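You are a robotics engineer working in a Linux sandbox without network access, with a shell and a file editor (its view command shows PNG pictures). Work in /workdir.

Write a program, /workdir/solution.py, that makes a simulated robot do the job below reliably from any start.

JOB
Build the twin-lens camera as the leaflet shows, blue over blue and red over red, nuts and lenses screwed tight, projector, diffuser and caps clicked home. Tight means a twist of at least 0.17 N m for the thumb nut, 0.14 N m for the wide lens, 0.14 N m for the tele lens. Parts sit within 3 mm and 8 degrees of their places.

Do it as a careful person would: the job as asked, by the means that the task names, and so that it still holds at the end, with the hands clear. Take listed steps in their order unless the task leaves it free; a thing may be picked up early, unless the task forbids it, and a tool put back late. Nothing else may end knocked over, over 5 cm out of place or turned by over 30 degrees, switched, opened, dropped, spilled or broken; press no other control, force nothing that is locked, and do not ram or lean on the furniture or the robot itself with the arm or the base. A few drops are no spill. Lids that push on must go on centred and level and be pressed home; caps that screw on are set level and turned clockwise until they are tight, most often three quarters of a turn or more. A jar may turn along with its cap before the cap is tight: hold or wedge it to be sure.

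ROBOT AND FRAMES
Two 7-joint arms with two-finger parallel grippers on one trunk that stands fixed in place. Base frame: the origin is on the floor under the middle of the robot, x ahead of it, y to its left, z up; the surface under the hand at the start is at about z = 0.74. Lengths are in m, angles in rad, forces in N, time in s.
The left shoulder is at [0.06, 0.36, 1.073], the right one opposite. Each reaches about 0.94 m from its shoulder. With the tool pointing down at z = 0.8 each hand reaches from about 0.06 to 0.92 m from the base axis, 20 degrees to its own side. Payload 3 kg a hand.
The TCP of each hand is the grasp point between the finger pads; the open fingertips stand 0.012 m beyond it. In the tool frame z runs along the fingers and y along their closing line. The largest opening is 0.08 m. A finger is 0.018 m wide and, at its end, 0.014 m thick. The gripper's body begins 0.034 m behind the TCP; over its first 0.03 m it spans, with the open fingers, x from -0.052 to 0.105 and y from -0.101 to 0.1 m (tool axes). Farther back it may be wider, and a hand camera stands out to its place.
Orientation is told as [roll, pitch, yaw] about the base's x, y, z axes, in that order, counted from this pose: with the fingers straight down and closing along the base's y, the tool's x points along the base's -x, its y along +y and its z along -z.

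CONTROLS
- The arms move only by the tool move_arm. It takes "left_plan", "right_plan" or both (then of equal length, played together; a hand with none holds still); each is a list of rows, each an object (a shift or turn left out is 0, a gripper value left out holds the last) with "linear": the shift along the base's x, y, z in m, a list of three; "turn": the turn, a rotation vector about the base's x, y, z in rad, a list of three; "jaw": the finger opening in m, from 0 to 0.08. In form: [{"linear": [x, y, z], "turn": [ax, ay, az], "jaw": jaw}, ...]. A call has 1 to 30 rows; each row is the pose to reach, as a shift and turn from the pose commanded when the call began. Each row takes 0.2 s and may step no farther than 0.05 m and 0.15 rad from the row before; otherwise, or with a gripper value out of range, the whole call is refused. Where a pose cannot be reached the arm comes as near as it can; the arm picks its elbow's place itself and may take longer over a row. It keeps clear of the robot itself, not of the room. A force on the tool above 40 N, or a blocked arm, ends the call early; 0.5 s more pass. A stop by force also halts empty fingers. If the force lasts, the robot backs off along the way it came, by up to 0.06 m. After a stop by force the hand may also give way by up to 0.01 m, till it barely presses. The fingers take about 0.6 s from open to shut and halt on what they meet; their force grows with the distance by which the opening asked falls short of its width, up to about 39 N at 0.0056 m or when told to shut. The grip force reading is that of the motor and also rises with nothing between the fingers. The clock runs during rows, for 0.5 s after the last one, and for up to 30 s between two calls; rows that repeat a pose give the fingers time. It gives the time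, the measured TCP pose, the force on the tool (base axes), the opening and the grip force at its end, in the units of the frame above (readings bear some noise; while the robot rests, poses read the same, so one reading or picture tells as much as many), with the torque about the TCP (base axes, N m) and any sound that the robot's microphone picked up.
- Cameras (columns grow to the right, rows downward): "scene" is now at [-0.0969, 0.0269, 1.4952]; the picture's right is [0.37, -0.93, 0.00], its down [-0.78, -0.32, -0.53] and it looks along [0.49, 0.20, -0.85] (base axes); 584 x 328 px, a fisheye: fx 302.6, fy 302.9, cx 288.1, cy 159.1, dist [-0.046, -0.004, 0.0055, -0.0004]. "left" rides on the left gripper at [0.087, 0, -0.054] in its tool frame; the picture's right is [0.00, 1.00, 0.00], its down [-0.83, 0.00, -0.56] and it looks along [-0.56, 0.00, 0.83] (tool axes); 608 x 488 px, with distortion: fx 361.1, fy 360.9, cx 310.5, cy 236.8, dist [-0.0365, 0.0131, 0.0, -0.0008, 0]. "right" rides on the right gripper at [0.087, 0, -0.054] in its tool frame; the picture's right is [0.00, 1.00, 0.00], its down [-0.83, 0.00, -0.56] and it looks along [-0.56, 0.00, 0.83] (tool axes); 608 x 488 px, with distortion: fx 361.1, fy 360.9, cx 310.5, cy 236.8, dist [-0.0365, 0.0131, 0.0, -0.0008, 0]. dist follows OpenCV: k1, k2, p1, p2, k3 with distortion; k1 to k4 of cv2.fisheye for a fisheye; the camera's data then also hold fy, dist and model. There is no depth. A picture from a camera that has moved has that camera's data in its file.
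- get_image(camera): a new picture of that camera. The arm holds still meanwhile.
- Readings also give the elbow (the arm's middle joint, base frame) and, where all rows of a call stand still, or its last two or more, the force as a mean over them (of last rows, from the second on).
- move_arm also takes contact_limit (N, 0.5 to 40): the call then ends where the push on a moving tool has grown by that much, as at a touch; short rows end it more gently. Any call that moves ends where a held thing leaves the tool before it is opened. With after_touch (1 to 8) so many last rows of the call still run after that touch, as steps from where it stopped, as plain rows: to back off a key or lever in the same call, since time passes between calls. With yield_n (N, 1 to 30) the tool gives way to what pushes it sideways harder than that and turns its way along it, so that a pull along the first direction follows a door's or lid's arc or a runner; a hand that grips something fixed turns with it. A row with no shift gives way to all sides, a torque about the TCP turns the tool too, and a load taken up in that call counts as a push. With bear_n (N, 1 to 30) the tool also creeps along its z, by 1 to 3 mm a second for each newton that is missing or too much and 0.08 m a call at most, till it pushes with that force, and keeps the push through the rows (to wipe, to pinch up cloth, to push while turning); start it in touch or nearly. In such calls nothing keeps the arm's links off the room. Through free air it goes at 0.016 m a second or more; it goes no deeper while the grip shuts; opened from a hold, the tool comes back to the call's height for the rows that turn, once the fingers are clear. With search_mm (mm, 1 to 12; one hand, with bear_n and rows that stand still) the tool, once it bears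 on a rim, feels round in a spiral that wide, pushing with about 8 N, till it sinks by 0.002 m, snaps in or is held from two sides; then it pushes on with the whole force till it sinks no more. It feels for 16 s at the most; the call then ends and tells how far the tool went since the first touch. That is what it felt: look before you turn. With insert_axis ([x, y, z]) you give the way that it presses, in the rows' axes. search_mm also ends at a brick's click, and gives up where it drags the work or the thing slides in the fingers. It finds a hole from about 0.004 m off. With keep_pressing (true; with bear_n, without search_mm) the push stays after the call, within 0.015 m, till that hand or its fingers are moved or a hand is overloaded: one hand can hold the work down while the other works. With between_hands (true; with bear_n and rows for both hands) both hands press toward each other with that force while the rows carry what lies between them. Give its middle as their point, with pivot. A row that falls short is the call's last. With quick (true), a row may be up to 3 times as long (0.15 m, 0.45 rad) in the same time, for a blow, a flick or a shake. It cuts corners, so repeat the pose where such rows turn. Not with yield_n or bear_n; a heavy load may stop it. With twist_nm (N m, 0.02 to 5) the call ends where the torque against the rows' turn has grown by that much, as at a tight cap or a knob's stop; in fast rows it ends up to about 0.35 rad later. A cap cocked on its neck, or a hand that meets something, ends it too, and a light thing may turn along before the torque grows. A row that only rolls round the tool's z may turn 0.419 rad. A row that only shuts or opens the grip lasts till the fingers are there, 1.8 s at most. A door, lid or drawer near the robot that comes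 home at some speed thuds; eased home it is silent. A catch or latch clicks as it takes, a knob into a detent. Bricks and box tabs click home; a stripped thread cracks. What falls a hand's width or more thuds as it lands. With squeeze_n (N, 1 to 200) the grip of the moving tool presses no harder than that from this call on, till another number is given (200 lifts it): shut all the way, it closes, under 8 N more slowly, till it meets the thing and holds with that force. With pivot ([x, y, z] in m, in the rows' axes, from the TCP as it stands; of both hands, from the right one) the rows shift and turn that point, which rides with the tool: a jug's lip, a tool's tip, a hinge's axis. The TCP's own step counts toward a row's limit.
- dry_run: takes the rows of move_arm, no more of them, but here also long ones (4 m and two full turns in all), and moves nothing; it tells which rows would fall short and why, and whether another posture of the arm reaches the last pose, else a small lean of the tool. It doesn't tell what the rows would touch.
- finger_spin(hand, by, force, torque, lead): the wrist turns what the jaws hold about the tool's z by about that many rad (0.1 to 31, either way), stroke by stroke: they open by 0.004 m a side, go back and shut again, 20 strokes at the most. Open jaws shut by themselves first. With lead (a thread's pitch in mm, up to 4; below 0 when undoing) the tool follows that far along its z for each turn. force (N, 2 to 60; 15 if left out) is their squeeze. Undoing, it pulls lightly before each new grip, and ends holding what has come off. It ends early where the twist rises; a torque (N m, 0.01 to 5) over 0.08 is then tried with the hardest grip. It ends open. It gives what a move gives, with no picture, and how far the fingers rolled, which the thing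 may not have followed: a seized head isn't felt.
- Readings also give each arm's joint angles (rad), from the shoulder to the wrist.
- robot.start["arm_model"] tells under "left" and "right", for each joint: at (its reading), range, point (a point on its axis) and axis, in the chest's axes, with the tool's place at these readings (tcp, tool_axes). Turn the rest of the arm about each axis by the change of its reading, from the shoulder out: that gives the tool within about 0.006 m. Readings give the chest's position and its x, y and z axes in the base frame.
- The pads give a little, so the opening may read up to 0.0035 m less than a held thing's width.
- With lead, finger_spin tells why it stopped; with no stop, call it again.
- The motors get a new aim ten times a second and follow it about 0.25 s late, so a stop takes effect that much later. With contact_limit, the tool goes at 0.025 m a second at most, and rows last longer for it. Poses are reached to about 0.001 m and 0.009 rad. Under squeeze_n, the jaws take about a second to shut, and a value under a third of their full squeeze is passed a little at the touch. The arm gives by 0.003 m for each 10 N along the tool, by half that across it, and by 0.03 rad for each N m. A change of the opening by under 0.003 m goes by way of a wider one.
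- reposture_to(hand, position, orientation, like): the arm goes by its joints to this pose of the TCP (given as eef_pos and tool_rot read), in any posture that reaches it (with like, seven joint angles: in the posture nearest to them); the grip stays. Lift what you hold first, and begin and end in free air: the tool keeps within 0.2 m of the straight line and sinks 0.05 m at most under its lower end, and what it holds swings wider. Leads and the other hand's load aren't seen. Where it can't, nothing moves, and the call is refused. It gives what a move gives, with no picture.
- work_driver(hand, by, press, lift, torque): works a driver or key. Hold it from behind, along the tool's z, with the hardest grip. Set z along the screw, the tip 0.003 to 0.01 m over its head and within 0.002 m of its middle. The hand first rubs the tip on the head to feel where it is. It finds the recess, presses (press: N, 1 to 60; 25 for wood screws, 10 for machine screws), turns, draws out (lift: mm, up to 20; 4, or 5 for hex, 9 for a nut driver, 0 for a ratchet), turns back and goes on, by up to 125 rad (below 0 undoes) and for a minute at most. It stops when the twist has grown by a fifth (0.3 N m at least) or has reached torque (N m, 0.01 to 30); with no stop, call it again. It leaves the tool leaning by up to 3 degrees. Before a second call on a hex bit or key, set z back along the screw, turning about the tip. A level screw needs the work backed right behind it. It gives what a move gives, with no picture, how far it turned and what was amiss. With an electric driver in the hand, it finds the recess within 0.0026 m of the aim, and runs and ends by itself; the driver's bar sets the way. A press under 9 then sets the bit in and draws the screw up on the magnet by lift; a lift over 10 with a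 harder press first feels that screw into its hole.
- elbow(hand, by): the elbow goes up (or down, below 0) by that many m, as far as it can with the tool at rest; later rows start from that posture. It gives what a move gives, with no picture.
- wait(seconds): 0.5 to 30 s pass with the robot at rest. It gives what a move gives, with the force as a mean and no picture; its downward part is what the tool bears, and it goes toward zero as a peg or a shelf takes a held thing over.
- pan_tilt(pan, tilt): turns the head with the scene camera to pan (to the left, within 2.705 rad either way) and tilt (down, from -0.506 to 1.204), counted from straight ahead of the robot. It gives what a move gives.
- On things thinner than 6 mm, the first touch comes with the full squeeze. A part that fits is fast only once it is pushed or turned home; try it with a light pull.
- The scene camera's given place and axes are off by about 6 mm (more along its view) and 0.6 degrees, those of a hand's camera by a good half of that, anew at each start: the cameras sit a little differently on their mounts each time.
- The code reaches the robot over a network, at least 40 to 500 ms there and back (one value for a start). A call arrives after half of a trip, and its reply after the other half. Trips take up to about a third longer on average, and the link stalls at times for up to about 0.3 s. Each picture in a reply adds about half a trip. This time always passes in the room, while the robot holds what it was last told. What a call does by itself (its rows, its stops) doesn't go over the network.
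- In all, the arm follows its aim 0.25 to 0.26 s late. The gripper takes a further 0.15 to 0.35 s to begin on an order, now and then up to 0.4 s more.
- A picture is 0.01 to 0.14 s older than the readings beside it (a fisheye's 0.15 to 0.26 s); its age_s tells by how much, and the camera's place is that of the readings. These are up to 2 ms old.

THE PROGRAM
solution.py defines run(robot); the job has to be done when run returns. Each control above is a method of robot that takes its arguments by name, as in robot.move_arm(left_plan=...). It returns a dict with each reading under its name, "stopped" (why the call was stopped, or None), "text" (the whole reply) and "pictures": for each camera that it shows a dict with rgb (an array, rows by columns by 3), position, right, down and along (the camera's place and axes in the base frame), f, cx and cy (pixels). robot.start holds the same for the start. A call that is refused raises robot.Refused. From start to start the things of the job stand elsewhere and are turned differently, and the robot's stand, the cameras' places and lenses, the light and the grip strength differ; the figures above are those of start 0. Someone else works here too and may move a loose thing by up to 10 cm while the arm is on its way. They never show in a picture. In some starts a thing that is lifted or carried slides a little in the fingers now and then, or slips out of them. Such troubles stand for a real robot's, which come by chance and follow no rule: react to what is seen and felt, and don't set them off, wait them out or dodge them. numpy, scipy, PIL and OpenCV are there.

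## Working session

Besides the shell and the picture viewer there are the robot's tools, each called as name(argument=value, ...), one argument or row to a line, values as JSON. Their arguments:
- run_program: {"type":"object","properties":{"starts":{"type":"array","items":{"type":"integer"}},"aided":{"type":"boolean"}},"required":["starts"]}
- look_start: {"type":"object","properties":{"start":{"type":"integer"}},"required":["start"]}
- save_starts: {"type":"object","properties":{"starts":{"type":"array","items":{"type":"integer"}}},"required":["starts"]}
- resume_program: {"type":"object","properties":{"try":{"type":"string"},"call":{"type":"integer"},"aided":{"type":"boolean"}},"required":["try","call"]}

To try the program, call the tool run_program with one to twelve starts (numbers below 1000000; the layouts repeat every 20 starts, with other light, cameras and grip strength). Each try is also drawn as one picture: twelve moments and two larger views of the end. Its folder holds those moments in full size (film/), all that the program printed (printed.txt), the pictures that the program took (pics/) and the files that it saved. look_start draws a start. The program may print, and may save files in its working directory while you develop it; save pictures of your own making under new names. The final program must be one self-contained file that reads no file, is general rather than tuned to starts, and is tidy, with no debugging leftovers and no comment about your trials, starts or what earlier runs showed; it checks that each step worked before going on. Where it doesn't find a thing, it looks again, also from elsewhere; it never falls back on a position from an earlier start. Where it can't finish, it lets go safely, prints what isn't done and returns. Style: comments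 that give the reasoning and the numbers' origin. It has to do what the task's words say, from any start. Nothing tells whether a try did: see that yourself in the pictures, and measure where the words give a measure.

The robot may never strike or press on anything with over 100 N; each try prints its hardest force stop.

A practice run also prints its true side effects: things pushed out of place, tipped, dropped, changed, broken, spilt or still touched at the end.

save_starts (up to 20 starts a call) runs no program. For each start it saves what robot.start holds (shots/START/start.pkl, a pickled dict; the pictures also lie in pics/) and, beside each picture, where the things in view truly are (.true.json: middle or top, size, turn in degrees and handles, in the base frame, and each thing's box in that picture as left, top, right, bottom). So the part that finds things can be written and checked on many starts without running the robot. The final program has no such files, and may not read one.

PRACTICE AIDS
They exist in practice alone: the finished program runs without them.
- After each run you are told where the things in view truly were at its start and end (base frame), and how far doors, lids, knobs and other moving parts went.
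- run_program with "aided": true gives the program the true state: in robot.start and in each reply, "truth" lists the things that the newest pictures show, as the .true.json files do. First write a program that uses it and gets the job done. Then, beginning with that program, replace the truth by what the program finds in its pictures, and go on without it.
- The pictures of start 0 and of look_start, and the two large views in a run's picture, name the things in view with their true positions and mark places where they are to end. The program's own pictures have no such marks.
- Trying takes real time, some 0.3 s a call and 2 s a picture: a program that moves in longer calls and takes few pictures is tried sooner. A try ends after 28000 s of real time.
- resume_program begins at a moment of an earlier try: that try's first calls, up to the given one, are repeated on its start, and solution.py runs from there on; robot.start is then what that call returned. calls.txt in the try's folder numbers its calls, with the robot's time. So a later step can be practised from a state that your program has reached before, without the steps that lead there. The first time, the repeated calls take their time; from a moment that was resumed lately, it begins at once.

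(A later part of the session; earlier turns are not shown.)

```bash
cd /workdir; ls; wc -l src/*; cat build.sh; cat src/p0_head* src/p1_models*
```

```text
build.sh
dev
pics
runs
shots
solution.py
src
start0
   41 src/p0_head.py
  211 src/p1_models.py
  310 src/p2_vision.py
  179 src/p3_find.py
  164 src/p3b_fallen.py
  201 src/p4_arm.py
  357 src/p5_bench.py
  451 src/p6_job.py
 1914 total
#!/bin/bash
# ./build.sh [final]
cd /workdir
if [ "$1" = final ]; then cat src/p*.py | grep -v '#DBG$' > solution.py; else cat src/p*.py dev/debug.py $1 > solution.py; fi
python -m py_compile solution.py && wc -l solution.py; rm -rf __pycache__
"""Builds the twin-lens camera of the leaflet."""
from collections import namedtuple
from contextlib import suppress
from itertools import chain, islice

import cv2
import numpy as np
from scipy.spatial import cKDTree
from scipy.spatial.transform import Rotation

MM = 0.001
UP = np.array([0.0, 0.0, 1.0])


def spin(vector):
    return Rotation.from_rotvec(vector).as_matrix()


def rz(angle):
    return spin(UP * angle)


def turn_between(start, end):
    return Rotation.from_matrix(end @ start.T).as_rotvec()


def wrap(angle, period=2 * np.pi):
    return (angle + period / 2) % period - period / 2


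def flat(vector):
    return float(np.hypot(vector[0], vector[1]))


def unit(vector):
    return vector / (np.linalg.norm(vector) + 1e-12)


def grid(*axes):
    return np.stack(np.meshgrid(*axes, indexing="ij"), -1).reshape(-1, len(axes))


# ---------------------------------------------------------------- the parts

# Colours that a pixel can be tested for. HOLE is a spot darker than all around it, PLAIN is
# light without such a spot. Polished walls mirror the table, so they may have ANY colour.
TABLE, DARK, LIGHT, GOLD, PURPLE, BLUE, RED, GREEN, HOLE, PLAIN, ANY = range(11)

Solid = namedtuple("Solid", "centre low high radius bore half top wall")


def tube(radius, low, high, top, wall=None, bore=0, at=(0, 0)):
    return Solid(np.array(at) * MM, low * MM, high * MM, radius * MM, bore * MM, None,
                 top, top if wall is None else wall)


def box(half, low, high, top, wall=None, at=(0, 0)):
    return Solid(np.array(at) * MM, low * MM, high * MM, None, None, np.array(half) * MM,
                 top, top if wall is None else wall)


def spot(radius, level, colour, bore=0, at=(0, 0)):
    """A flat mark: a tube just high enough to be seen on the face that bears it."""
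    return tube(radius, level, level + 0.02, colour, bore=bore, at=at)


# Sizes in mm, measured in close-up pictures, from the middle of each part's foot. On the base
# and the plate x runs from blue to red.
EYE_X, STUD_X, PIN_XY = 50, 98, 15
MODELS = {
    "base": [box((112.3, 35.5), 0, 18, LIGHT, ANY), tube(12.8, 18, 26, DARK, bore=8.8),
             box((22, 4.5), 18, 18.02, BLUE, at=(-EYE_X, -29.5)),
             box((22, 4.5), 18, 18.02, RED, at=(EYE_X, -29.5))]
    + [tube(2.9, 18, 62.3, ANY, at=(side * STUD_X, 0)) for side in (-1, 1)]
    + [tube(2.9, 18, 21.7, GOLD, at=at + (side * EYE_X, 0))
       for side in (-1, 1) for at in grid((-PIN_XY, PIN_XY), (-PIN_XY, PIN_XY))]
    + [tube(1.5, 21.7, 29, ANY, at=(side * EYE_X + pin, pin))
       for side in (-1, 1) for pin in (-PIN_XY, PIN_XY)],
    "board": [box((18.8, 18.8), 0, 2.2, GREEN), tube(13.3, 2.2, 14, DARK)]
    + [spot(3.4, 2.2, GOLD, 2.1, (side * PIN_XY, side * PIN_XY)) for side in (-1, 1)],
    "filter": [tube(9.7, 0.5, 14, GOLD, bore=8), tube(8, 0, 8.4, ANY)],
    "baffle": [tube(16.6, 0.5, 23, DARK, bore=14.5)],
    "projector": [tube(7.3, 0, 7.5, DARK), tube(10.7, 7.5, 27, PURPLE), spot(4, 27, ANY)],
    "spacer": [tube(7.7, 0, 30, LIGHT, ANY), spot(4.5, 30, HOLE)],
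    "plate": [box((110.8, 23.7), 0, 6.2, DARK), spot(8.8, 6.2, ANY)]
    + [spot(3.9, 6.2, ANY, at=(side * STUD_X, 0)) for side in (-1, 1)]
    + [tube(18.2, 6.2, 10, BLUE, bore=13.6, at=(-EYE_X, 0)), spot(13.6, 6.2, ANY, at=(-EYE_X, 0)),
       tube(14.3, 6.2, 10, RED, bore=9.7, at=(EYE_X, 0)), spot(9.7, 6.2, ANY, at=(EYE_X, 0))],
    "nut": [tube(6.8, 0, 4.2, ANY), tube(11.8, 4.2, 14, LIGHT, ANY), spot(3.4, 14, HOLE)],
    "diffuser": [tube(8, 0, 5.4, ANY), tube(11.8, 5.4, 15.4, LIGHT), tube(6, 15.4, 17.8, LIGHT),
                 spot(4, 17.8, PLAIN)],
    "wide": [tube(12, 0, 4.5, ANY), tube(19, 4.5, 6.8, DARK), tube(19.9, 6.8, 13, BLUE),
             tube(19.9, 13, 39.3, DARK), tube(18.2, 39.3, 40.3, BLUE, DARK), spot(16, 40.3, ANY)],
    "tele": [tube(8, 0, 4.5, ANY), tube(15, 4.5, 6.8, DARK), tube(15.8, 6.8, 13.3, RED),
             tube(15.8, 13.3, 58.4, DARK), tube(13.9, 58.4, 60.2, RED, DARK), spot(11.6, 60.2, ANY)],
    # Only the rim of its hollow tells that a cap lies upside down.
    "blue cap": [tube(23, 0, 11.7, BLUE), spot(20.1, -0.02, ANY)],
    "red cap": [tube(18.4, 0, 11.7, RED), spot(15.8, -0.02, ANY)],
}
# The plate waits on two rails, which a flat bar joins.
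PLATE_REST = 14
RAILS = [box((6, 35), 0, PLATE_REST, ANY, at=(side * 75, 0)) for side in (-1, 1)]
RAILS.append(box((75, 7), 0, 4, ANY))


class Thing:
    """A model with its place: the middle of its foot and its axes."""

    def __init__(self, kind, position, axes=np.eye(3), solids=None):
        self.kind, self.position, self.axes = kind, np.array(position, float), axes
        self.solids = solids or MODELS[kind]
        self.height = max(solid.high for solid in self.solids)
        self.radius = max(solid.radius or flat(solid.half) for solid in self.solids)

    @property
    def yaw(self):
        return np.arctan2(self.axes[1, 0], self.axes[0, 0])

    @property
    def tilt(self):
        return np.arccos(np.clip(self.axes[2, 2], -1, 1))

    @property
    def middle(self):
        return self.point(UP * self.height / 2)

    def point(self, local):
        return self.position + np.asarray(local) @ self.axes.T

    def local(self, point):
        return (point - self.position) @ self.axes

    def moved(self, shift, turn=(0, 0, 0)):
        return Thing(self.kind, self.position + shift, spin(turn) @ self.axes, self.solids)

    def within(self, frame):
        """The thing as seen from another thing's place and axes."""
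        return Thing(self.kind, frame.local(self.position), frame.axes.T @ self.axes, self.solids)

    def on(self, frame):
        """The reverse of within. The axes are squared anew, or their rounding would compound."""
        axes = Rotation.from_matrix(frame.axes @ self.axes).as_matrix()
        return Thing(self.kind, frame.point(self.position), axes, self.solids)

    def gaps(self, points):
        """For each solid, how far the nearest of the points is from it; negative inside."""
        local, gaps = self.local(points), []
        for solid in self.solids:
            aside = local[:, :2] - solid.centre
            aside = (np.hypot(*aside.T) - solid.radius if solid.radius
                     else (abs(aside) - solid.half).max(1))
            beyond = np.maximum(solid.low - local[:, 2], local[:, 2] - solid.high)
            gaps.append(np.maximum(aside, beyond).min(initial=1))
        return np.array(gaps)

    def extent(self, directions):
        """How far the thing reaches along each direction, counted from the frame's origin."""
        local = directions @ self.axes
        level, along = local[..., :2], local[..., 2]
        return directions @ self.position + np.max([
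            level @ s.centre + np.maximum(s.low * along, s.high * along)
            + (s.radius * np.linalg.norm(level, axis=-1) if s.radius else abs(level) @ s.half)
            for s in self.solids], 0)

    @property
    def bottom(self):
        return -self.extent(-UP)

    def corners(self):
        """The corners of a box round the thing."""
        half = np.max([abs(s.centre) + (s.radius or s.half) for s in self.solids], 0)
        low = min(solid.low for solid in self.solids)
        return self.point(grid((-half[0], half[0]), (-half[1], half[1]), (low, self.height)))

    def cast(self, origin, rays):
        """Where each ray first meets the thing (in ray lengths), and the colour there."""
        origin, rays = self.local(origin), rays @ self.axes + 1e-12
        depth, colour = np.full(len(rays), np.inf), np.full(len(rays), TABLE)
        for solid in self.solids:
            start = origin[:2] - solid.centre
            faces = np.sort((np.array([solid.low, solid.high]) - origin[2]) / rays[:, 2:], 1)
            if solid.radius:
                enter, leave = through_circle(start, rays[:, :2], solid.radius)
            else:
                near, far = (-solid.half - start) / rays[:, :2], (solid.half - start) / rays[:, :2]
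                enter, leave = np.minimum(near, far).max(1), np.maximum(near, far).min(1)
            hit = np.maximum(enter, faces[:, 0])
            if solid.bore:
                enter, inner_wall = through_circle(start, rays[:, :2], solid.bore)
                hit = np.where((enter < hit) & (hit < inner_wall), inner_wall, hit)
            first = (hit > 0) & (hit < np.minimum(leave, faces[:, 1])) & (hit < depth)
            depth[first] = hit[first]
            colour[first] = np.where(hit == faces[:, 0], solid.top, solid.wall)[first]
        return depth, colour

    def edges(self, eye):
        """Points 2 mm apart on all rims and outlines as seen from eye, with their tangents."""
        eye, lines = self.local(eye), []

        def line(start, end):
            count = int(np.linalg.norm(end - start) / (2 * MM))
            if count:
                along = (np.arange(count)[:, None] + 0.5) / count
                lines.append(np.c_[start + along * (end - start), np.tile(end - start, (count, 1))])

        for solid in self.solids:
            foot, head = (np.r_[solid.centre, level] for level in (solid.low, solid.high))
            ends = (head, foot) if solid.high - solid.low > 0.1 * MM else (head,)
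            if solid.radius:
                for end, radius in [(e, solid.radius) for e in ends] + [(head, solid.bore)]:
                    angle = np.linspace(0, 2 * np.pi, int(np.pi * radius / MM), endpoint=False)
                    out = np.c_[np.cos(angle), np.sin(angle), 0 * angle]
                    lines.append(np.c_[end + radius * out, np.cross(UP, out)])
                to_eye = eye - foot
                graze = np.arccos(min(1, solid.radius / max(flat(to_eye), MM)))
                for angle in np.arctan2(to_eye[1], to_eye[0]) + np.array([-graze, graze]):
                    out = solid.radius * rz(angle)[:, 0]
                    line(foot + out, head + out)
            else:
                ring = np.c_[solid.half * [[-1, -1], [1, -1], [1, 1], [-1, 1]], np.zeros(4)]
                for k in range(4):
                    for end in ends:
                        line(end + ring[k - 1], end + ring[k])
        lines = np.vstack(lines)
        tangents = lines[:, 3:] / np.linalg.norm(lines[:, 3:], axis=1, keepdims=True)
        return self.point(lines[:, :3]), tangents @ self.axes.T


def through_circle(start, steps, radius):
    """Where flat rays enter and leave a circle round the origin; a miss gives an empty span."""
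    a, b = (steps ** 2).sum(1), steps @ start
    root = np.sqrt(np.maximum(b * b - a * (start @ start - radius ** 2), 0))
    return (-b - root) / a, (-b + root) / a


def merged(things):
    """One thing made of several that stand square on the first."""
    solids = []
    for thing in things:
        x, y, z = things[0].local(thing.position)
        solids += [s._replace(centre=s.centre + (x, y), low=s.low + z, high=s.high + z)
                   for s in thing.solids]
    return Thing(things[0].kind, things[0].position, things[0].axes, solids)


def fingers(position, axes, opening):
    """The two fingers, a little oversize, as a thing in the tool's axes."""
    inner = opening / 2 / MM
    solids = [box((10, 8), -9, 13, ANY, at=(0, side * (inner + 7.5))) for side in (-1, 1)]
    solids += [box((13, 13), -60, -5, ANY, at=(0, side * (inner + 16))) for side in (-1, 1)]
    return Thing("fingers", position, axes, solids)
```

```bash
cd /workdir; cat src/p2_vision* src/p3_find*
```

```text
# ---------------------------------------------------------------- seeing

def camera_axes(picture):
    axes = np.transpose([picture["right"], picture["down"], picture["along"]])
    return Rotation.from_matrix(axes).as_matrix()


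class View:
    """A hand camera's picture, with its colour masks and the fingers that stand in it."""

    def __init__(self, picture, hand, mount, table_tint=None):
        self.hand, self.told_axes = hand, camera_axes(picture)
        self.focal = np.array([picture["f"], picture["fy"]])
        self.centre = np.array([picture["cx"], picture["cy"]])
        self.dist = np.array(picture["dist"], float)
        self.rgb = picture["rgb"].astype(np.float32)
        self.size = np.array(self.rgb.shape[1::-1])
        self.tint, self.masks = colour_masks(self.rgb, table_tint)
        self.remount(mount)

    def remount(self, mount):
        """Places the camera by its offset from the TCP and a small turn, in its own axes."""
        self.position = self.hand.position + self.told_axes @ mount[:3]
        self.axes = self.told_axes @ spin(mount[3:])

    def project(self, points):
        seen = (points - self.position) @ self.axes
        # Clipped well outside the picture, where the lens formula would fold back.
        xy = np.clip(seen[..., :2] / np.maximum(seen[..., 2:], MM), -1.5, 1.5)
        x, y, r2 = xy[..., 0], xy[..., 1], (xy ** 2).sum(-1)
        k1, k2, p1, p2, k3 = self.dist
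        gain = 1 + r2 * (k1 + r2 * (k2 + r2 * k3))
        bent = np.stack([x * gain + 2 * p1 * x * y + p2 * (r2 + 2 * x * x),
                         y * gain + 2 * p2 * x * y + p1 * (r2 + 2 * y * y)], -1)
        return bent * self.focal + self.centre

    def rays(self, pixels):
        bent = (np.reshape(pixels, (-1, 1, 2)) - self.centre) / self.focal
        xy = cv2.undistortPoints(bent, np.eye(3), self.dist).reshape(-1, 2)
        return np.c_[xy, np.ones(len(xy))] @ self.axes.T

    def on_level(self, pixels, level):
        rays = self.rays(pixels)
        return self.position + rays * (level - self.position[2]) / np.minimum(rays[:, 2:], -1e-3)

    def inside(self, pixels, margin=1):
        return ((pixels >= margin) & (pixels <= self.size - 1 - margin)).all(-1)

    def cast(self, things, rays):
        """Depth, colour and index of the first thing on each ray; -1 where there is none."""
        depth, colour = np.full(len(rays), np.inf), np.full(len(rays), TABLE)
        index = np.full(len(rays), -1)
        for k, thing in enumerate(things):
            hit, shade = thing.cast(self.position, rays)
            first = hit < depth
            depth[first], colour[first], index[first] = hit[first], shade[first], k
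        return depth, colour, index


def colour_masks(rgb, tint):
    """Sorts pixels by their colour relative to the teal table, which cancels the light's cast.

    Colours are log ratios. Relative to the table, (red/green, blue/green) is (0.22, 0) for grey,
    (1.15, 0) red, (-0.2, 0.5) blue, (0.55, 0.6) purple, (0.36, -0.7) gold and (-0.24, -0.26)
    green; the limits lie between those. Dark and light overlap, for gloss and shadow.
    """
    log = np.log(cv2.GaussianBlur(rgb, (0, 0), 0.7) + 4)
    ratios, light = log[..., ::2] - log[..., 1:2], log.mean(2)
    if tint is None:
        # Of the large areas in view the table is the least red.
        tint = np.array([np.percentile(ratios[..., 0], 10), np.median(ratios[..., 1])])
        for _ in range(3):
            tint = np.median(ratios[np.linalg.norm(ratios - tint, axis=2) < 0.08], 0)
    red, blue = np.moveaxis(ratios - tint, 2, 0)
    teal = np.hypot(red, blue) < 0.05
    light -= np.median(light[teal] if teal.any() else light)
    grey = (red > 0.11) & (red < 0.45) & (abs(blue) < 0.2)
    # 25 px is wider than any part's bore looks from the nearest view.
    pit = cv2.morphologyEx(light, cv2.MORPH_BLACKHAT, np.ones((25, 25), np.uint8))
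    masks = np.ones((ANY + 1,) + light.shape, bool)
    masks[TABLE] = (red > -0.12) & (red < 0.11) & (abs(blue) < 0.11) & (light > -1)
    masks[DARK] = grey & (light < -0.15) | (light < -0.6) & (red < 0.45) & (abs(blue) < 0.25)
    masks[LIGHT] = grey & (light > -0.35)
    masks[GOLD] = (blue < -0.22) & (red > 0.08)
    masks[PURPLE] = (blue > 0.2) & (red > 0.3)
    masks[BLUE] = (blue > 0.2) & (red < 0.17)
    masks[RED] = (red > 0.5) & (abs(blue) < 0.25)
    masks[GREEN] = (blue < -0.1) & (red < 0.08)
    masks[HOLE] = pit > 0.2
    masks[PLAIN] = masks[LIGHT] & (pit < 0.12)
    return tint, masks


def stencil(view, thing, others, halo, rays=3000):
    """Points on the thing that the view should show, with their colours.

    With halo, also points in a band of 2 to 5 mm round its outline, which should show the table.
    """
    outline = view.project(thing.corners())
    per_mm = view.focal[0] * MM / max((thing.position - view.position) @ view.axes[:, 2], 0.05)
    low = np.maximum(outline.min(0) - 6 * per_mm, 1)
    high = np.minimum(outline.max(0) + 6 * per_mm, view.size - 2)
    if (high - low).min() < 4:
        return np.zeros((0, 3)), np.zeros(0, int)
    step = max(1, np.sqrt((high - low).prod() / rays))
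    columns, rows = (np.arange(a, b, step) for a, b in zip(low, high))
    rays = view.rays(grid(columns, rows))
    depth, colour, index = view.cast([thing, view.hand] + others, rays)
    keep = index == 0
    if halo:
        empty = (index < 0).reshape(len(columns), -1).astype(np.uint8)
        away = cv2.distanceTransform(empty, cv2.DIST_L2, 3).ravel() * step / per_mm
        own = (index != 0).reshape(len(columns), -1).astype(np.uint8)
        near = cv2.distanceTransform(own, cv2.DIST_L2, 3).ravel() * step / per_mm
        band = (away > 2) & (near < 5 + step / per_mm)
        depth[band] = (thing.position - view.position) @ view.axes[:, 2]
        keep |= band
    return view.position + rays[keep] * depth[keep, None], colour[keep]


def agreement(view, points, colours, floor=0):
    """How well stencils (one for each leading index) fit: 1 is perfect.

    Each colour counts alike, so a thin ring or a small hole weighs as much as a large wall. With
    a floor, a colour that is missing altogether still counts as much as that.
    """
    pixels = np.clip(np.rint(view.project(points)).astype(int), 0, view.size - 1)
    hits = view.masks[colours, pixels[..., 1], pixels[..., 0]]
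    shares = [hits[..., colours == c].mean(-1) for c in set(colours) - {ANY}
              if (colours == c).sum() > 3]
    if not shares:
        return np.zeros(points.shape[:-2])
    return np.maximum(shares, floor).prod(0) ** (1 / len(shares))


def match(view, thing, others=(), halo=False, floor=0):
    return float(agreement(view, *stencil(view, thing, list(others), halo), floor))


def slide(view, thing, reach, turns=(0,), others=(), halo=True):
    """The thing at the level shift (within reach) and turn where its colours fit best."""
    points, colours = stencil(view, thing, list(others), halo)
    if not len(points):
        return thing
    # 80 points of each colour are enough to rank the places.
    few = np.concatenate([np.flatnonzero(colours == c)[::1 + (colours == c).sum() // 80]
                          for c in set(colours)])
    points, colours = points[few] - thing.position, colours[few]
    steps = np.linspace(-reach, reach, 1 + 2 * max(5, int(reach / (4 * MM))))
    shifts = grid(steps, steps, [0])
    scores = np.array([agreement(view, (thing.position + shifts)[:, None] + points @ rz(turn).T,
                                 colours, 0.02) for turn in turns])
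    best = scores >= scores.max() - 0.01
    k = np.argmax(best.sum(1))
    return thing.moved(shifts[best[k]].mean(0), UP * turns[k])


Edges = namedtuple("Edges", "points normals pixels expected")


def borders(view, thing, others, margin):
    """Points on the thing's visible colour borders, with their pixels and normals."""
    points, tangents = thing.edges(view.position)
    pixels = view.project(points)
    along = view.project(points + tangents * 0.1 * MM) - pixels
    normals = along[:, ::-1] * (1, -1) / (np.linalg.norm(along, axis=1, keepdims=True) + 1e-9)
    keep = view.inside(pixels, margin)
    points, pixels, normals = points[keep], pixels[keep], normals[keep]
    if not len(points):
        return points, pixels, normals
    scene = [view.hand, thing, *others]
    # A point is hidden by anything more than 0.5% nearer the camera, or next to a finger.
    visible = view.cast(scene, points - view.position)[0] > 0.995
    (_, colour_a, index_a), (_, colour_b, index_b) = (
        view.cast(scene, view.rays(pixels + side * normals)) for side in (-1, 1))
    keep = visible & (colour_a != colour_b) & (index_a != 0) & (index_b != 0)
    keep &= (colour_a != PLAIN) & (colour_b != PLAIN)
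    return points[keep], pixels[keep], normals[keep]


def find_edges(view, thing, others, width):
    """Pairs the thing's borders with the nearest strong edges in the picture."""
    points, pixels, normals = borders(view, thing, others, width + 2)
    if not len(points):
        return Edges(points, normals, pixels, 0)
    offsets = np.arange(-width - 1, width + 1.1, 0.25)
    across = (pixels[:, None] + normals[:, None] * offsets[:, None]).astype(np.float32)
    profile = cv2.remap(view.rgb, across[..., 0], across[..., 1], cv2.INTER_LINEAR)
    profile = cv2.GaussianBlur(profile, (9, 1), 2, borderType=cv2.BORDER_REPLICATE)
    slope, offsets = np.linalg.norm(profile[:, 4:] - profile[:, :-4], axis=2), offsets[2:-2]
    peaks = (slope[:, 1:-1] >= slope[:, :-2]) & (slope[:, 1:-1] >= slope[:, 2:])
    appeal = slope[:, 1:-1] * peaks * np.exp(-0.5 * (offsets[1:-1] / width) ** 2)
    row, peak = np.arange(len(points)), appeal.argmax(1) + 1
    before, top, after = (slope[row, peak + k] for k in (-1, 0, 1))
    offset = offsets[peak] + 0.125 * (after - before) / np.maximum(2 * top - before - after, 1e-3)
    # Grain alone gives slopes of up to 4 grey levels a pixel.
    keep = (appeal.max(1) > 0) & (top > 5)
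    found = pixels + normals * offset[:, None]
    return Edges(points[keep], normals[keep], found[keep], len(points))


def misses(views, edges, points):
    """How many pixels the points lie beside the edges that they were paired with."""
    return np.concatenate([((view.project(at) - e.pixels) * e.normals).sum(1)
                           for view, e, at in zip(views, edges, points)])


def solve(residuals, spread, start):
    """Robust Gauss-Newton on pixel residuals; spread is each unknown's prior deviation."""
    free, x = np.flatnonzero(spread), np.array(start, float)
    prior = np.diag(1 / np.asarray(spread, float)[free] ** 2)
    for scale in (2, 1, 0.5, 0.5):
        r = residuals(x)
        slopes = np.array([residuals(x + 1e-5 * np.eye(len(x))[k]) - r for k in free]) / 1e-5
        weighted = slopes / (1 + (r / scale) ** 2)
        x[free] -= np.linalg.solve(weighted @ slopes.T + prior, weighted @ r + prior @ x[free])
    return x


def fit(views, thing, spread, others=(), axes=np.eye(3), widths=(4, 2, 1.5)):
    """Moves the thing onto the pictures' edges.

    spread gives the prior deviation of three shifts and three turns along axes; 0 holds one
    fixed. Returns the moved thing and the share of its edges that lie within a pixel.
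    """
    def placed(x):
        return thing.moved(axes @ x[:3], axes @ x[3:])

    x, share = np.zeros(6), 0
    for width in widths:
        edges = [find_edges(view, placed(x), list(others), width) for view in views]
        if sum(len(e.points) for e in edges) < 8:
            return placed(x), 0
        local = [placed(x).local(e.points) for e in edges]

        def residuals(x):
            return misses(views, edges, map(placed(x).point, local))

        x = solve(residuals, spread, x)
        share = (abs(residuals(x)) < 1).sum() / sum(e.expected for e in edges)
    return placed(x), share


def slope_tensor(view):
    """For each pixel, the three terms of the squared slope along a direction: xx, xy and yy."""
    smooth = cv2.GaussianBlur(view.rgb, (0, 0), 1)
    across, down = (cv2.Sobel(smooth, -1, *order) / 8 for order in ((1, 0), (0, 1)))
    return np.stack([across * across, 2 * across * down, down * down], -1).sum(2)


def rake(view, thing, spans, others, axes):
    """Tries every move within spans (three shifts, three turns along axes), 2.5 px apart, and
    gives the thing after the one that lays most of its borders on edges."""
    points, pixels, normals = borders(view, thing, others, 2)
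    if len(points) < 8:
        return thing
    few = slice(None, None, 1 + len(points) // 150)
    arms, pixels, normals = points[few] - thing.position, pixels[few], normals[few]

    def project(moves):
        turns = Rotation.from_rotvec(moves[:, 3:] @ axes.T).as_matrix().transpose(0, 2, 1)
        return view.project((thing.position + moves[:, :3] @ axes.T)[:, None] + arms @ turns)

    sweeps = np.percentile(abs(((project(np.diag(spans)) - pixels) * normals).sum(2)), 85, axis=1)
    shares = grid(*(np.arange(-n, n + 1) / max(n, 1) for n in np.minimum(sweeps // 2.5, 10)))
    tensor = slope_tensor(view)
    weights, scores = normals[:, [0, 0, 1]] * normals[:, [0, 1, 1]], []
    for batch in np.array_split(shares, 1 + len(shares) // 2000):
        at = np.clip(np.rint(project(batch * spans)).astype(int), 0, view.size - 1)
        slope = np.sqrt(abs((tensor[at[..., 1], at[..., 0]] * weights).sum(2)))
        # A slope of 4 grey levels a pixel counts half; of equal moves the smaller wins.
        scores.append((slope / (slope + 4)).mean(1) - 0.01 * (batch ** 2).sum(1))
    move = shares[np.concatenate(scores).argmax()] * spans
    return thing.moved(axes @ move[:3], axes @ move[3:])


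def pin_down(view, starts, spans, others=(), axes=np.eye(3)):
    """The best fit within spans of any of the starts, and the share of its edges that fit.

    A fit alone may lock on to a neighbouring edge once its start is 1.5 mm off.
    """
    starts = [starts[0]] + [rake(view, start, spans, others, axes) for start in starts]
    fits = [fit([view], start, np.array(spans) / 3, others, axes, (3, 2, 1.5)) for start in starts]
    return max(fits, key=lambda found: found[1])


def fit_mount(views, thing, mount, others=()):
    """Solves for the camera's mount and the thing's place together, from views all round it.

    An error of the mount turns with the hand while the thing stays put; that tells them apart.
    """
    others, x = list(others), np.zeros(10)
    # The priors are the stated mount errors, then wide ones for the thing's x, y and yaw.
    spread = np.r_[[4 * MM] * 3, [0.006] * 3, 0.02, 0.02, 0, 0.1]
    loose = (5 * MM, 5 * MM, 3 * MM, 0.005, 0.005, 0.03)
    seen = [fit([v], slide(v, thing, 10 * MM, (0,), others), loose, others)[0] for v in views]
    for width in (2, 2, 1.5):
        edges = [find_edges(view, t, others, width) for view, t in zip(views, seen)]
        local = [t.local(e.points) for t, e in zip(seen, edges)]

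        def residuals(x):
            for view in views:
                view.remount(mount + x[:6])
            return misses(views, edges, map(thing.moved(x[6:9], UP * x[9]).point, local))

        x = solve(residuals, spread, x)
        share = (abs(residuals(x)) < 1).sum() / max(1, sum(e.expected for e in edges))
        seen = [thing.moved(x[6:9], UP * x[9])] * len(views)
    return mount + x[:6], seen[0], share


# ---------------------------------------------------------------- finding

# For each small part, the colour of a blob that gives it away, the blob's height over the
# table, and the least and greatest width that the blob may have (mm).
SEEDS = {"board": (GREEN, 2, 15, 50), "filter": (GOLD, 8, 10, 30), "baffle": (DARK, 12, 22, 55),
         "projector": (PURPLE, 17, 14, 38), "spacer": (HOLE, 30, 3, 13), "nut": (HOLE, 14, 3, 11),
         "diffuser": (LIGHT, 12, 16, 36), "wide": (DARK, 24, 28, 70), "tele": (DARK, 32, 26, 70),
         "blue cap": (BLUE, 7, 32, 60), "red cap": (RED, 7, 26, 50)}
# Whole parts in plain sight match at over 0.85; other things that are taken for them, under 0.7.
GOOD_MATCH = 0.72
# Parts that are not round, with the turn after which they look the same again.
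KEYED = {"base": 2 * np.pi, "plate": 2 * np.pi, "board": np.pi}
# The leaflet's face as measured in pictures: width, height, and how far it leans back (rad).
LEAFLET = 0.42, 0.265, 0.47


def blobs(view, colour, level, least, most):
    """Where blobs of this colour and width (mm) would lie if they were at this level."""
    mask = view.masks[colour].astype(np.uint8)
    if colour == HOLE:
        mask &= cv2.blur(view.masks[LIGHT].astype(np.float32), (15, 15)) > 0.4
    elif colour == GREEN:
        # A board's barrel splits its green into corners, which are joined again here.
        mask = cv2.morphologyEx(mask, cv2.MORPH_OPEN, np.ones((3, 3), np.uint8))
        mask |= view.masks[DARK] & (cv2.dilate(mask, np.ones((9, 9), np.uint8)) > 0)
    _, _, stats, centres = cv2.connectedComponentsWithStats(mask)
    if len(stats) < 2:
        return np.zeros((0, 3))
    places = view.on_level(centres[1:], level)
    distance = (places - view.position) @ view.axes[:, 2]
    width = np.sqrt(stats[1:, cv2.CC_STAT_AREA] * 4 / np.pi) * distance / view.focal[0] / MM
    return places[(width > least) & (width < most) & (distance < 0.6)]


def in_sight(view, thing, others=()):
    """The share of the thing's outline that is in the picture and hidden by nothing else."""
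    points = thing.edges(view.position)[0][::3]
    hidden = view.cast([view.hand, *others], points - view.position)[0] < 0.995
    return float((view.inside(view.project(points), 2) & ~hidden).mean())


def spread_of(thing, shift=3 * MM, turn=0.05):
    """The prior for a thing that stands level at a known height."""
    return shift, shift, 0, 0, 0, turn if thing.kind in KEYED else 0


def locate(view, thing, reach, others=(), swing=0.1):
    """The thing fitted to the view, and its match.

    It is looked for within reach (m) and swing (rad) of where it is thought to be.
    """
    others, turns = list(others), (0,)
    if thing.kind in KEYED:
        # Steps that move the thing's rim by about 2.5 mm, the smallest turns first.
        turns = np.arange(0, swing, 2.5 * MM / thing.radius)
        turns = np.c_[turns, -turns].ravel()[1:]
    thing = slide(view, thing, reach, turns, others)
    thing, _ = fit([view], thing, spread_of(thing), others)
    if thing.kind == "board":
        # Only the two gold rings tell a board from itself a quarter turn on.
        thing = max(thing, thing.moved(0, UP * np.pi / 2), key=lambda t: match(view, t, others))
    return thing, match(view, thing, others, halo=True)


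def guesses(view, kind, table):
    """Rough places for a kind of part; base and plate bear blue and red 100 mm apart."""
    if kind in SEEDS:
        colour, level, least, most = SEEDS[kind]
        return [Thing(kind, [x, y, table]) for x, y, _ in
                blobs(view, colour, table + level * MM, least, most)]
    found = []
    level, aside = (18, 29.5) if kind == "base" else (9, 0)
    for foot in (0,) if kind == "base" else (PLATE_REST,):
        for blue in blobs(view, BLUE, table + (foot + level) * MM, 12, 40):
            for red in blobs(view, RED, table + (foot + level) * MM, 12, 40):
                if abs(flat(red - blue) - 2 * EYE_X * MM) < 8 * MM:
                    axes = rz(np.arctan2(*(red - blue)[1::-1]))
                    middle = (red + blue) / 2 + axes @ [0, aside * MM, -level * MM]
                    found.append(Thing(kind, middle, axes))
    return found


def detect(view, kinds, table, others=()):
    """All things of these kinds that the view shows well, with their matches."""
    found, others = [], list(others)
    for kind in kinds:
        for guess in guesses(view, kind, table):
            if in_sight(view, guess, others) < 0.6 or match(view, guess, others, True) == 0 \
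                    and kind in ("spacer", "nut"):
                continue
            reach, swing = (12 * MM, np.pi / 2) if kind == "board" else (7 * MM, 0.03)
            thing, score = locate(view, guess, reach, others, swing)
            if score > GOOD_MATCH and in_sight(view, thing, others) > 0.7:
                found.append((score, thing))
    return found


def footprint_gap(thing, points):
    """How far points lie, seen from above, outside the thing; negative inside."""
    local, solid = thing.local(np.atleast_2d(points))[:, :2], thing.solids[0]
    if solid.half is None:
        return np.linalg.norm(local, axis=1) - thing.radius
    return (abs(local) - solid.half).max(1)


def elect(sightings, wanted):
    """Picks the things that most and best sightings agree on; wanted lists a kind for each."""
    def support(thing):
        return sum(score - 0.65 for score, other in sightings if other.kind == thing.kind
                   and np.linalg.norm(other.position - thing.position) < 12 * MM)

    chosen, wanted = [], list(wanted)
    for _, thing in sorted(sightings, key=lambda s: (s[1].kind in SEEDS, -support(s[1]), -s[0])):
        if thing.kind in wanted and all(footprint_gap(c, thing.position) > 3 * MM for c in chosen):
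            wanted.remove(thing.kind)
            chosen.append(thing)
    return chosen


class Ground:
    """A plan of the table in cells of 4 mm, made from the survey's views."""

    CELL = 4 * MM

    def __init__(self, level, views):
        xs, ys = np.arange(0.1, 1.05, self.CELL), np.arange(-0.75, 0.95, self.CELL)
        self.cells = grid(xs, ys, [level]).reshape(len(xs), -1, 3)
        self.bare, self.seen = np.zeros((2, len(xs), len(ys)), bool)
        for view in views:
            pixels = np.rint(view.project(self.cells)).astype(int)
            inside = view.inside(pixels) & ((self.cells - view.position) @ view.axes[:, 2] > 0)
            bare = cv2.medianBlur(view.masks[TABLE].astype(np.uint8), 3) > 0
            self.seen |= inside
            self.bare[inside] |= bare[pixels[inside][:, 1], pixels[inside][:, 0]]
        # Specks of teal are not the table; gaps in it of up to 100 mm are where things stand.
        table = cv2.morphologyEx(self.bare.astype(np.uint8), cv2.MORPH_OPEN, np.ones((7, 7)))
        table = cv2.morphologyEx(table, cv2.MORPH_CLOSE, np.ones((25, 25)))
        self.leaflet, edge = np.zeros((0, 3)), self.leaflet_edge()
        if edge:
            (middle, heading), (width, height, lean) = edge, LEAFLET
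            _, side, up = grid([0], np.linspace(-width / 2, width / 2, 43),
                               np.linspace(0, height, 40)).T
            self.leaflet = middle + np.c_[up * np.tan(lean), side, up] @ rz(heading).T
            depth, side, _ = np.moveaxis((self.cells - middle) @ rz(heading), 2, 0)
            table[(depth > 0) & (abs(side) < width / 2 + depth + 0.01)] = 0
        self.inland = cv2.distanceTransform(table, cv2.DIST_L2, 5) * self.CELL

    def holds(self, places):
        """Whether places are on the table, at least 6 mm from its edge and from the leaflet."""
        at = np.rint((places - self.cells[0, 0])[:, :2] / self.CELL).astype(int) + 1
        return np.pad(self.inland, 1)[tuple(np.clip(at, 0, np.add(self.inland.shape, 1)).T)] > 6 * MM

    def around(self, point, radius):
        cells = self.cells[self.inland > 0]
        return cells[np.hypot(*(cells - point)[:, :2].T) < radius]

    def leaflet_edge(self):
        """The middle and heading of the leaflet's lower edge, or None.

        That edge is 420 mm long, with bare table before it and beside it but none behind.
        """
        sign = np.where(self.bare, 1.0, -1.0) * self.seen
        steps = np.arange(-66, 67) * self.CELL
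        offsets, best = grid(steps, steps, [0]), (0.7, None)
        for heading in np.radians(np.arange(-46, 47, 2)):
            depth, side, _ = abs(offsets @ rz(heading)).T
            behind = (offsets @ rz(heading))[:, 0] > 0
            zones = ((1, ~behind & (depth < 0.012) & (side < 0.21)),
                     (-1, behind & (depth < 0.012) & (side < 0.21)),
                     (-1, behind & (depth < 0.06) & (side < 0.21)),
                     (1, (depth < 0.016) & (side > 0.21) & (side < 0.24)))
            kernel = sum(want * zone / zone.sum() for want, zone in zones) / len(zones)
            score = cv2.filter2D(sign, -1, kernel.reshape(len(steps), -1),
                                 borderType=cv2.BORDER_CONSTANT)
            if score.max() > best[0]:
                best = score.max(), (self.cells.reshape(-1, 3)[score.argmax()], heading)
        return best[1]
```

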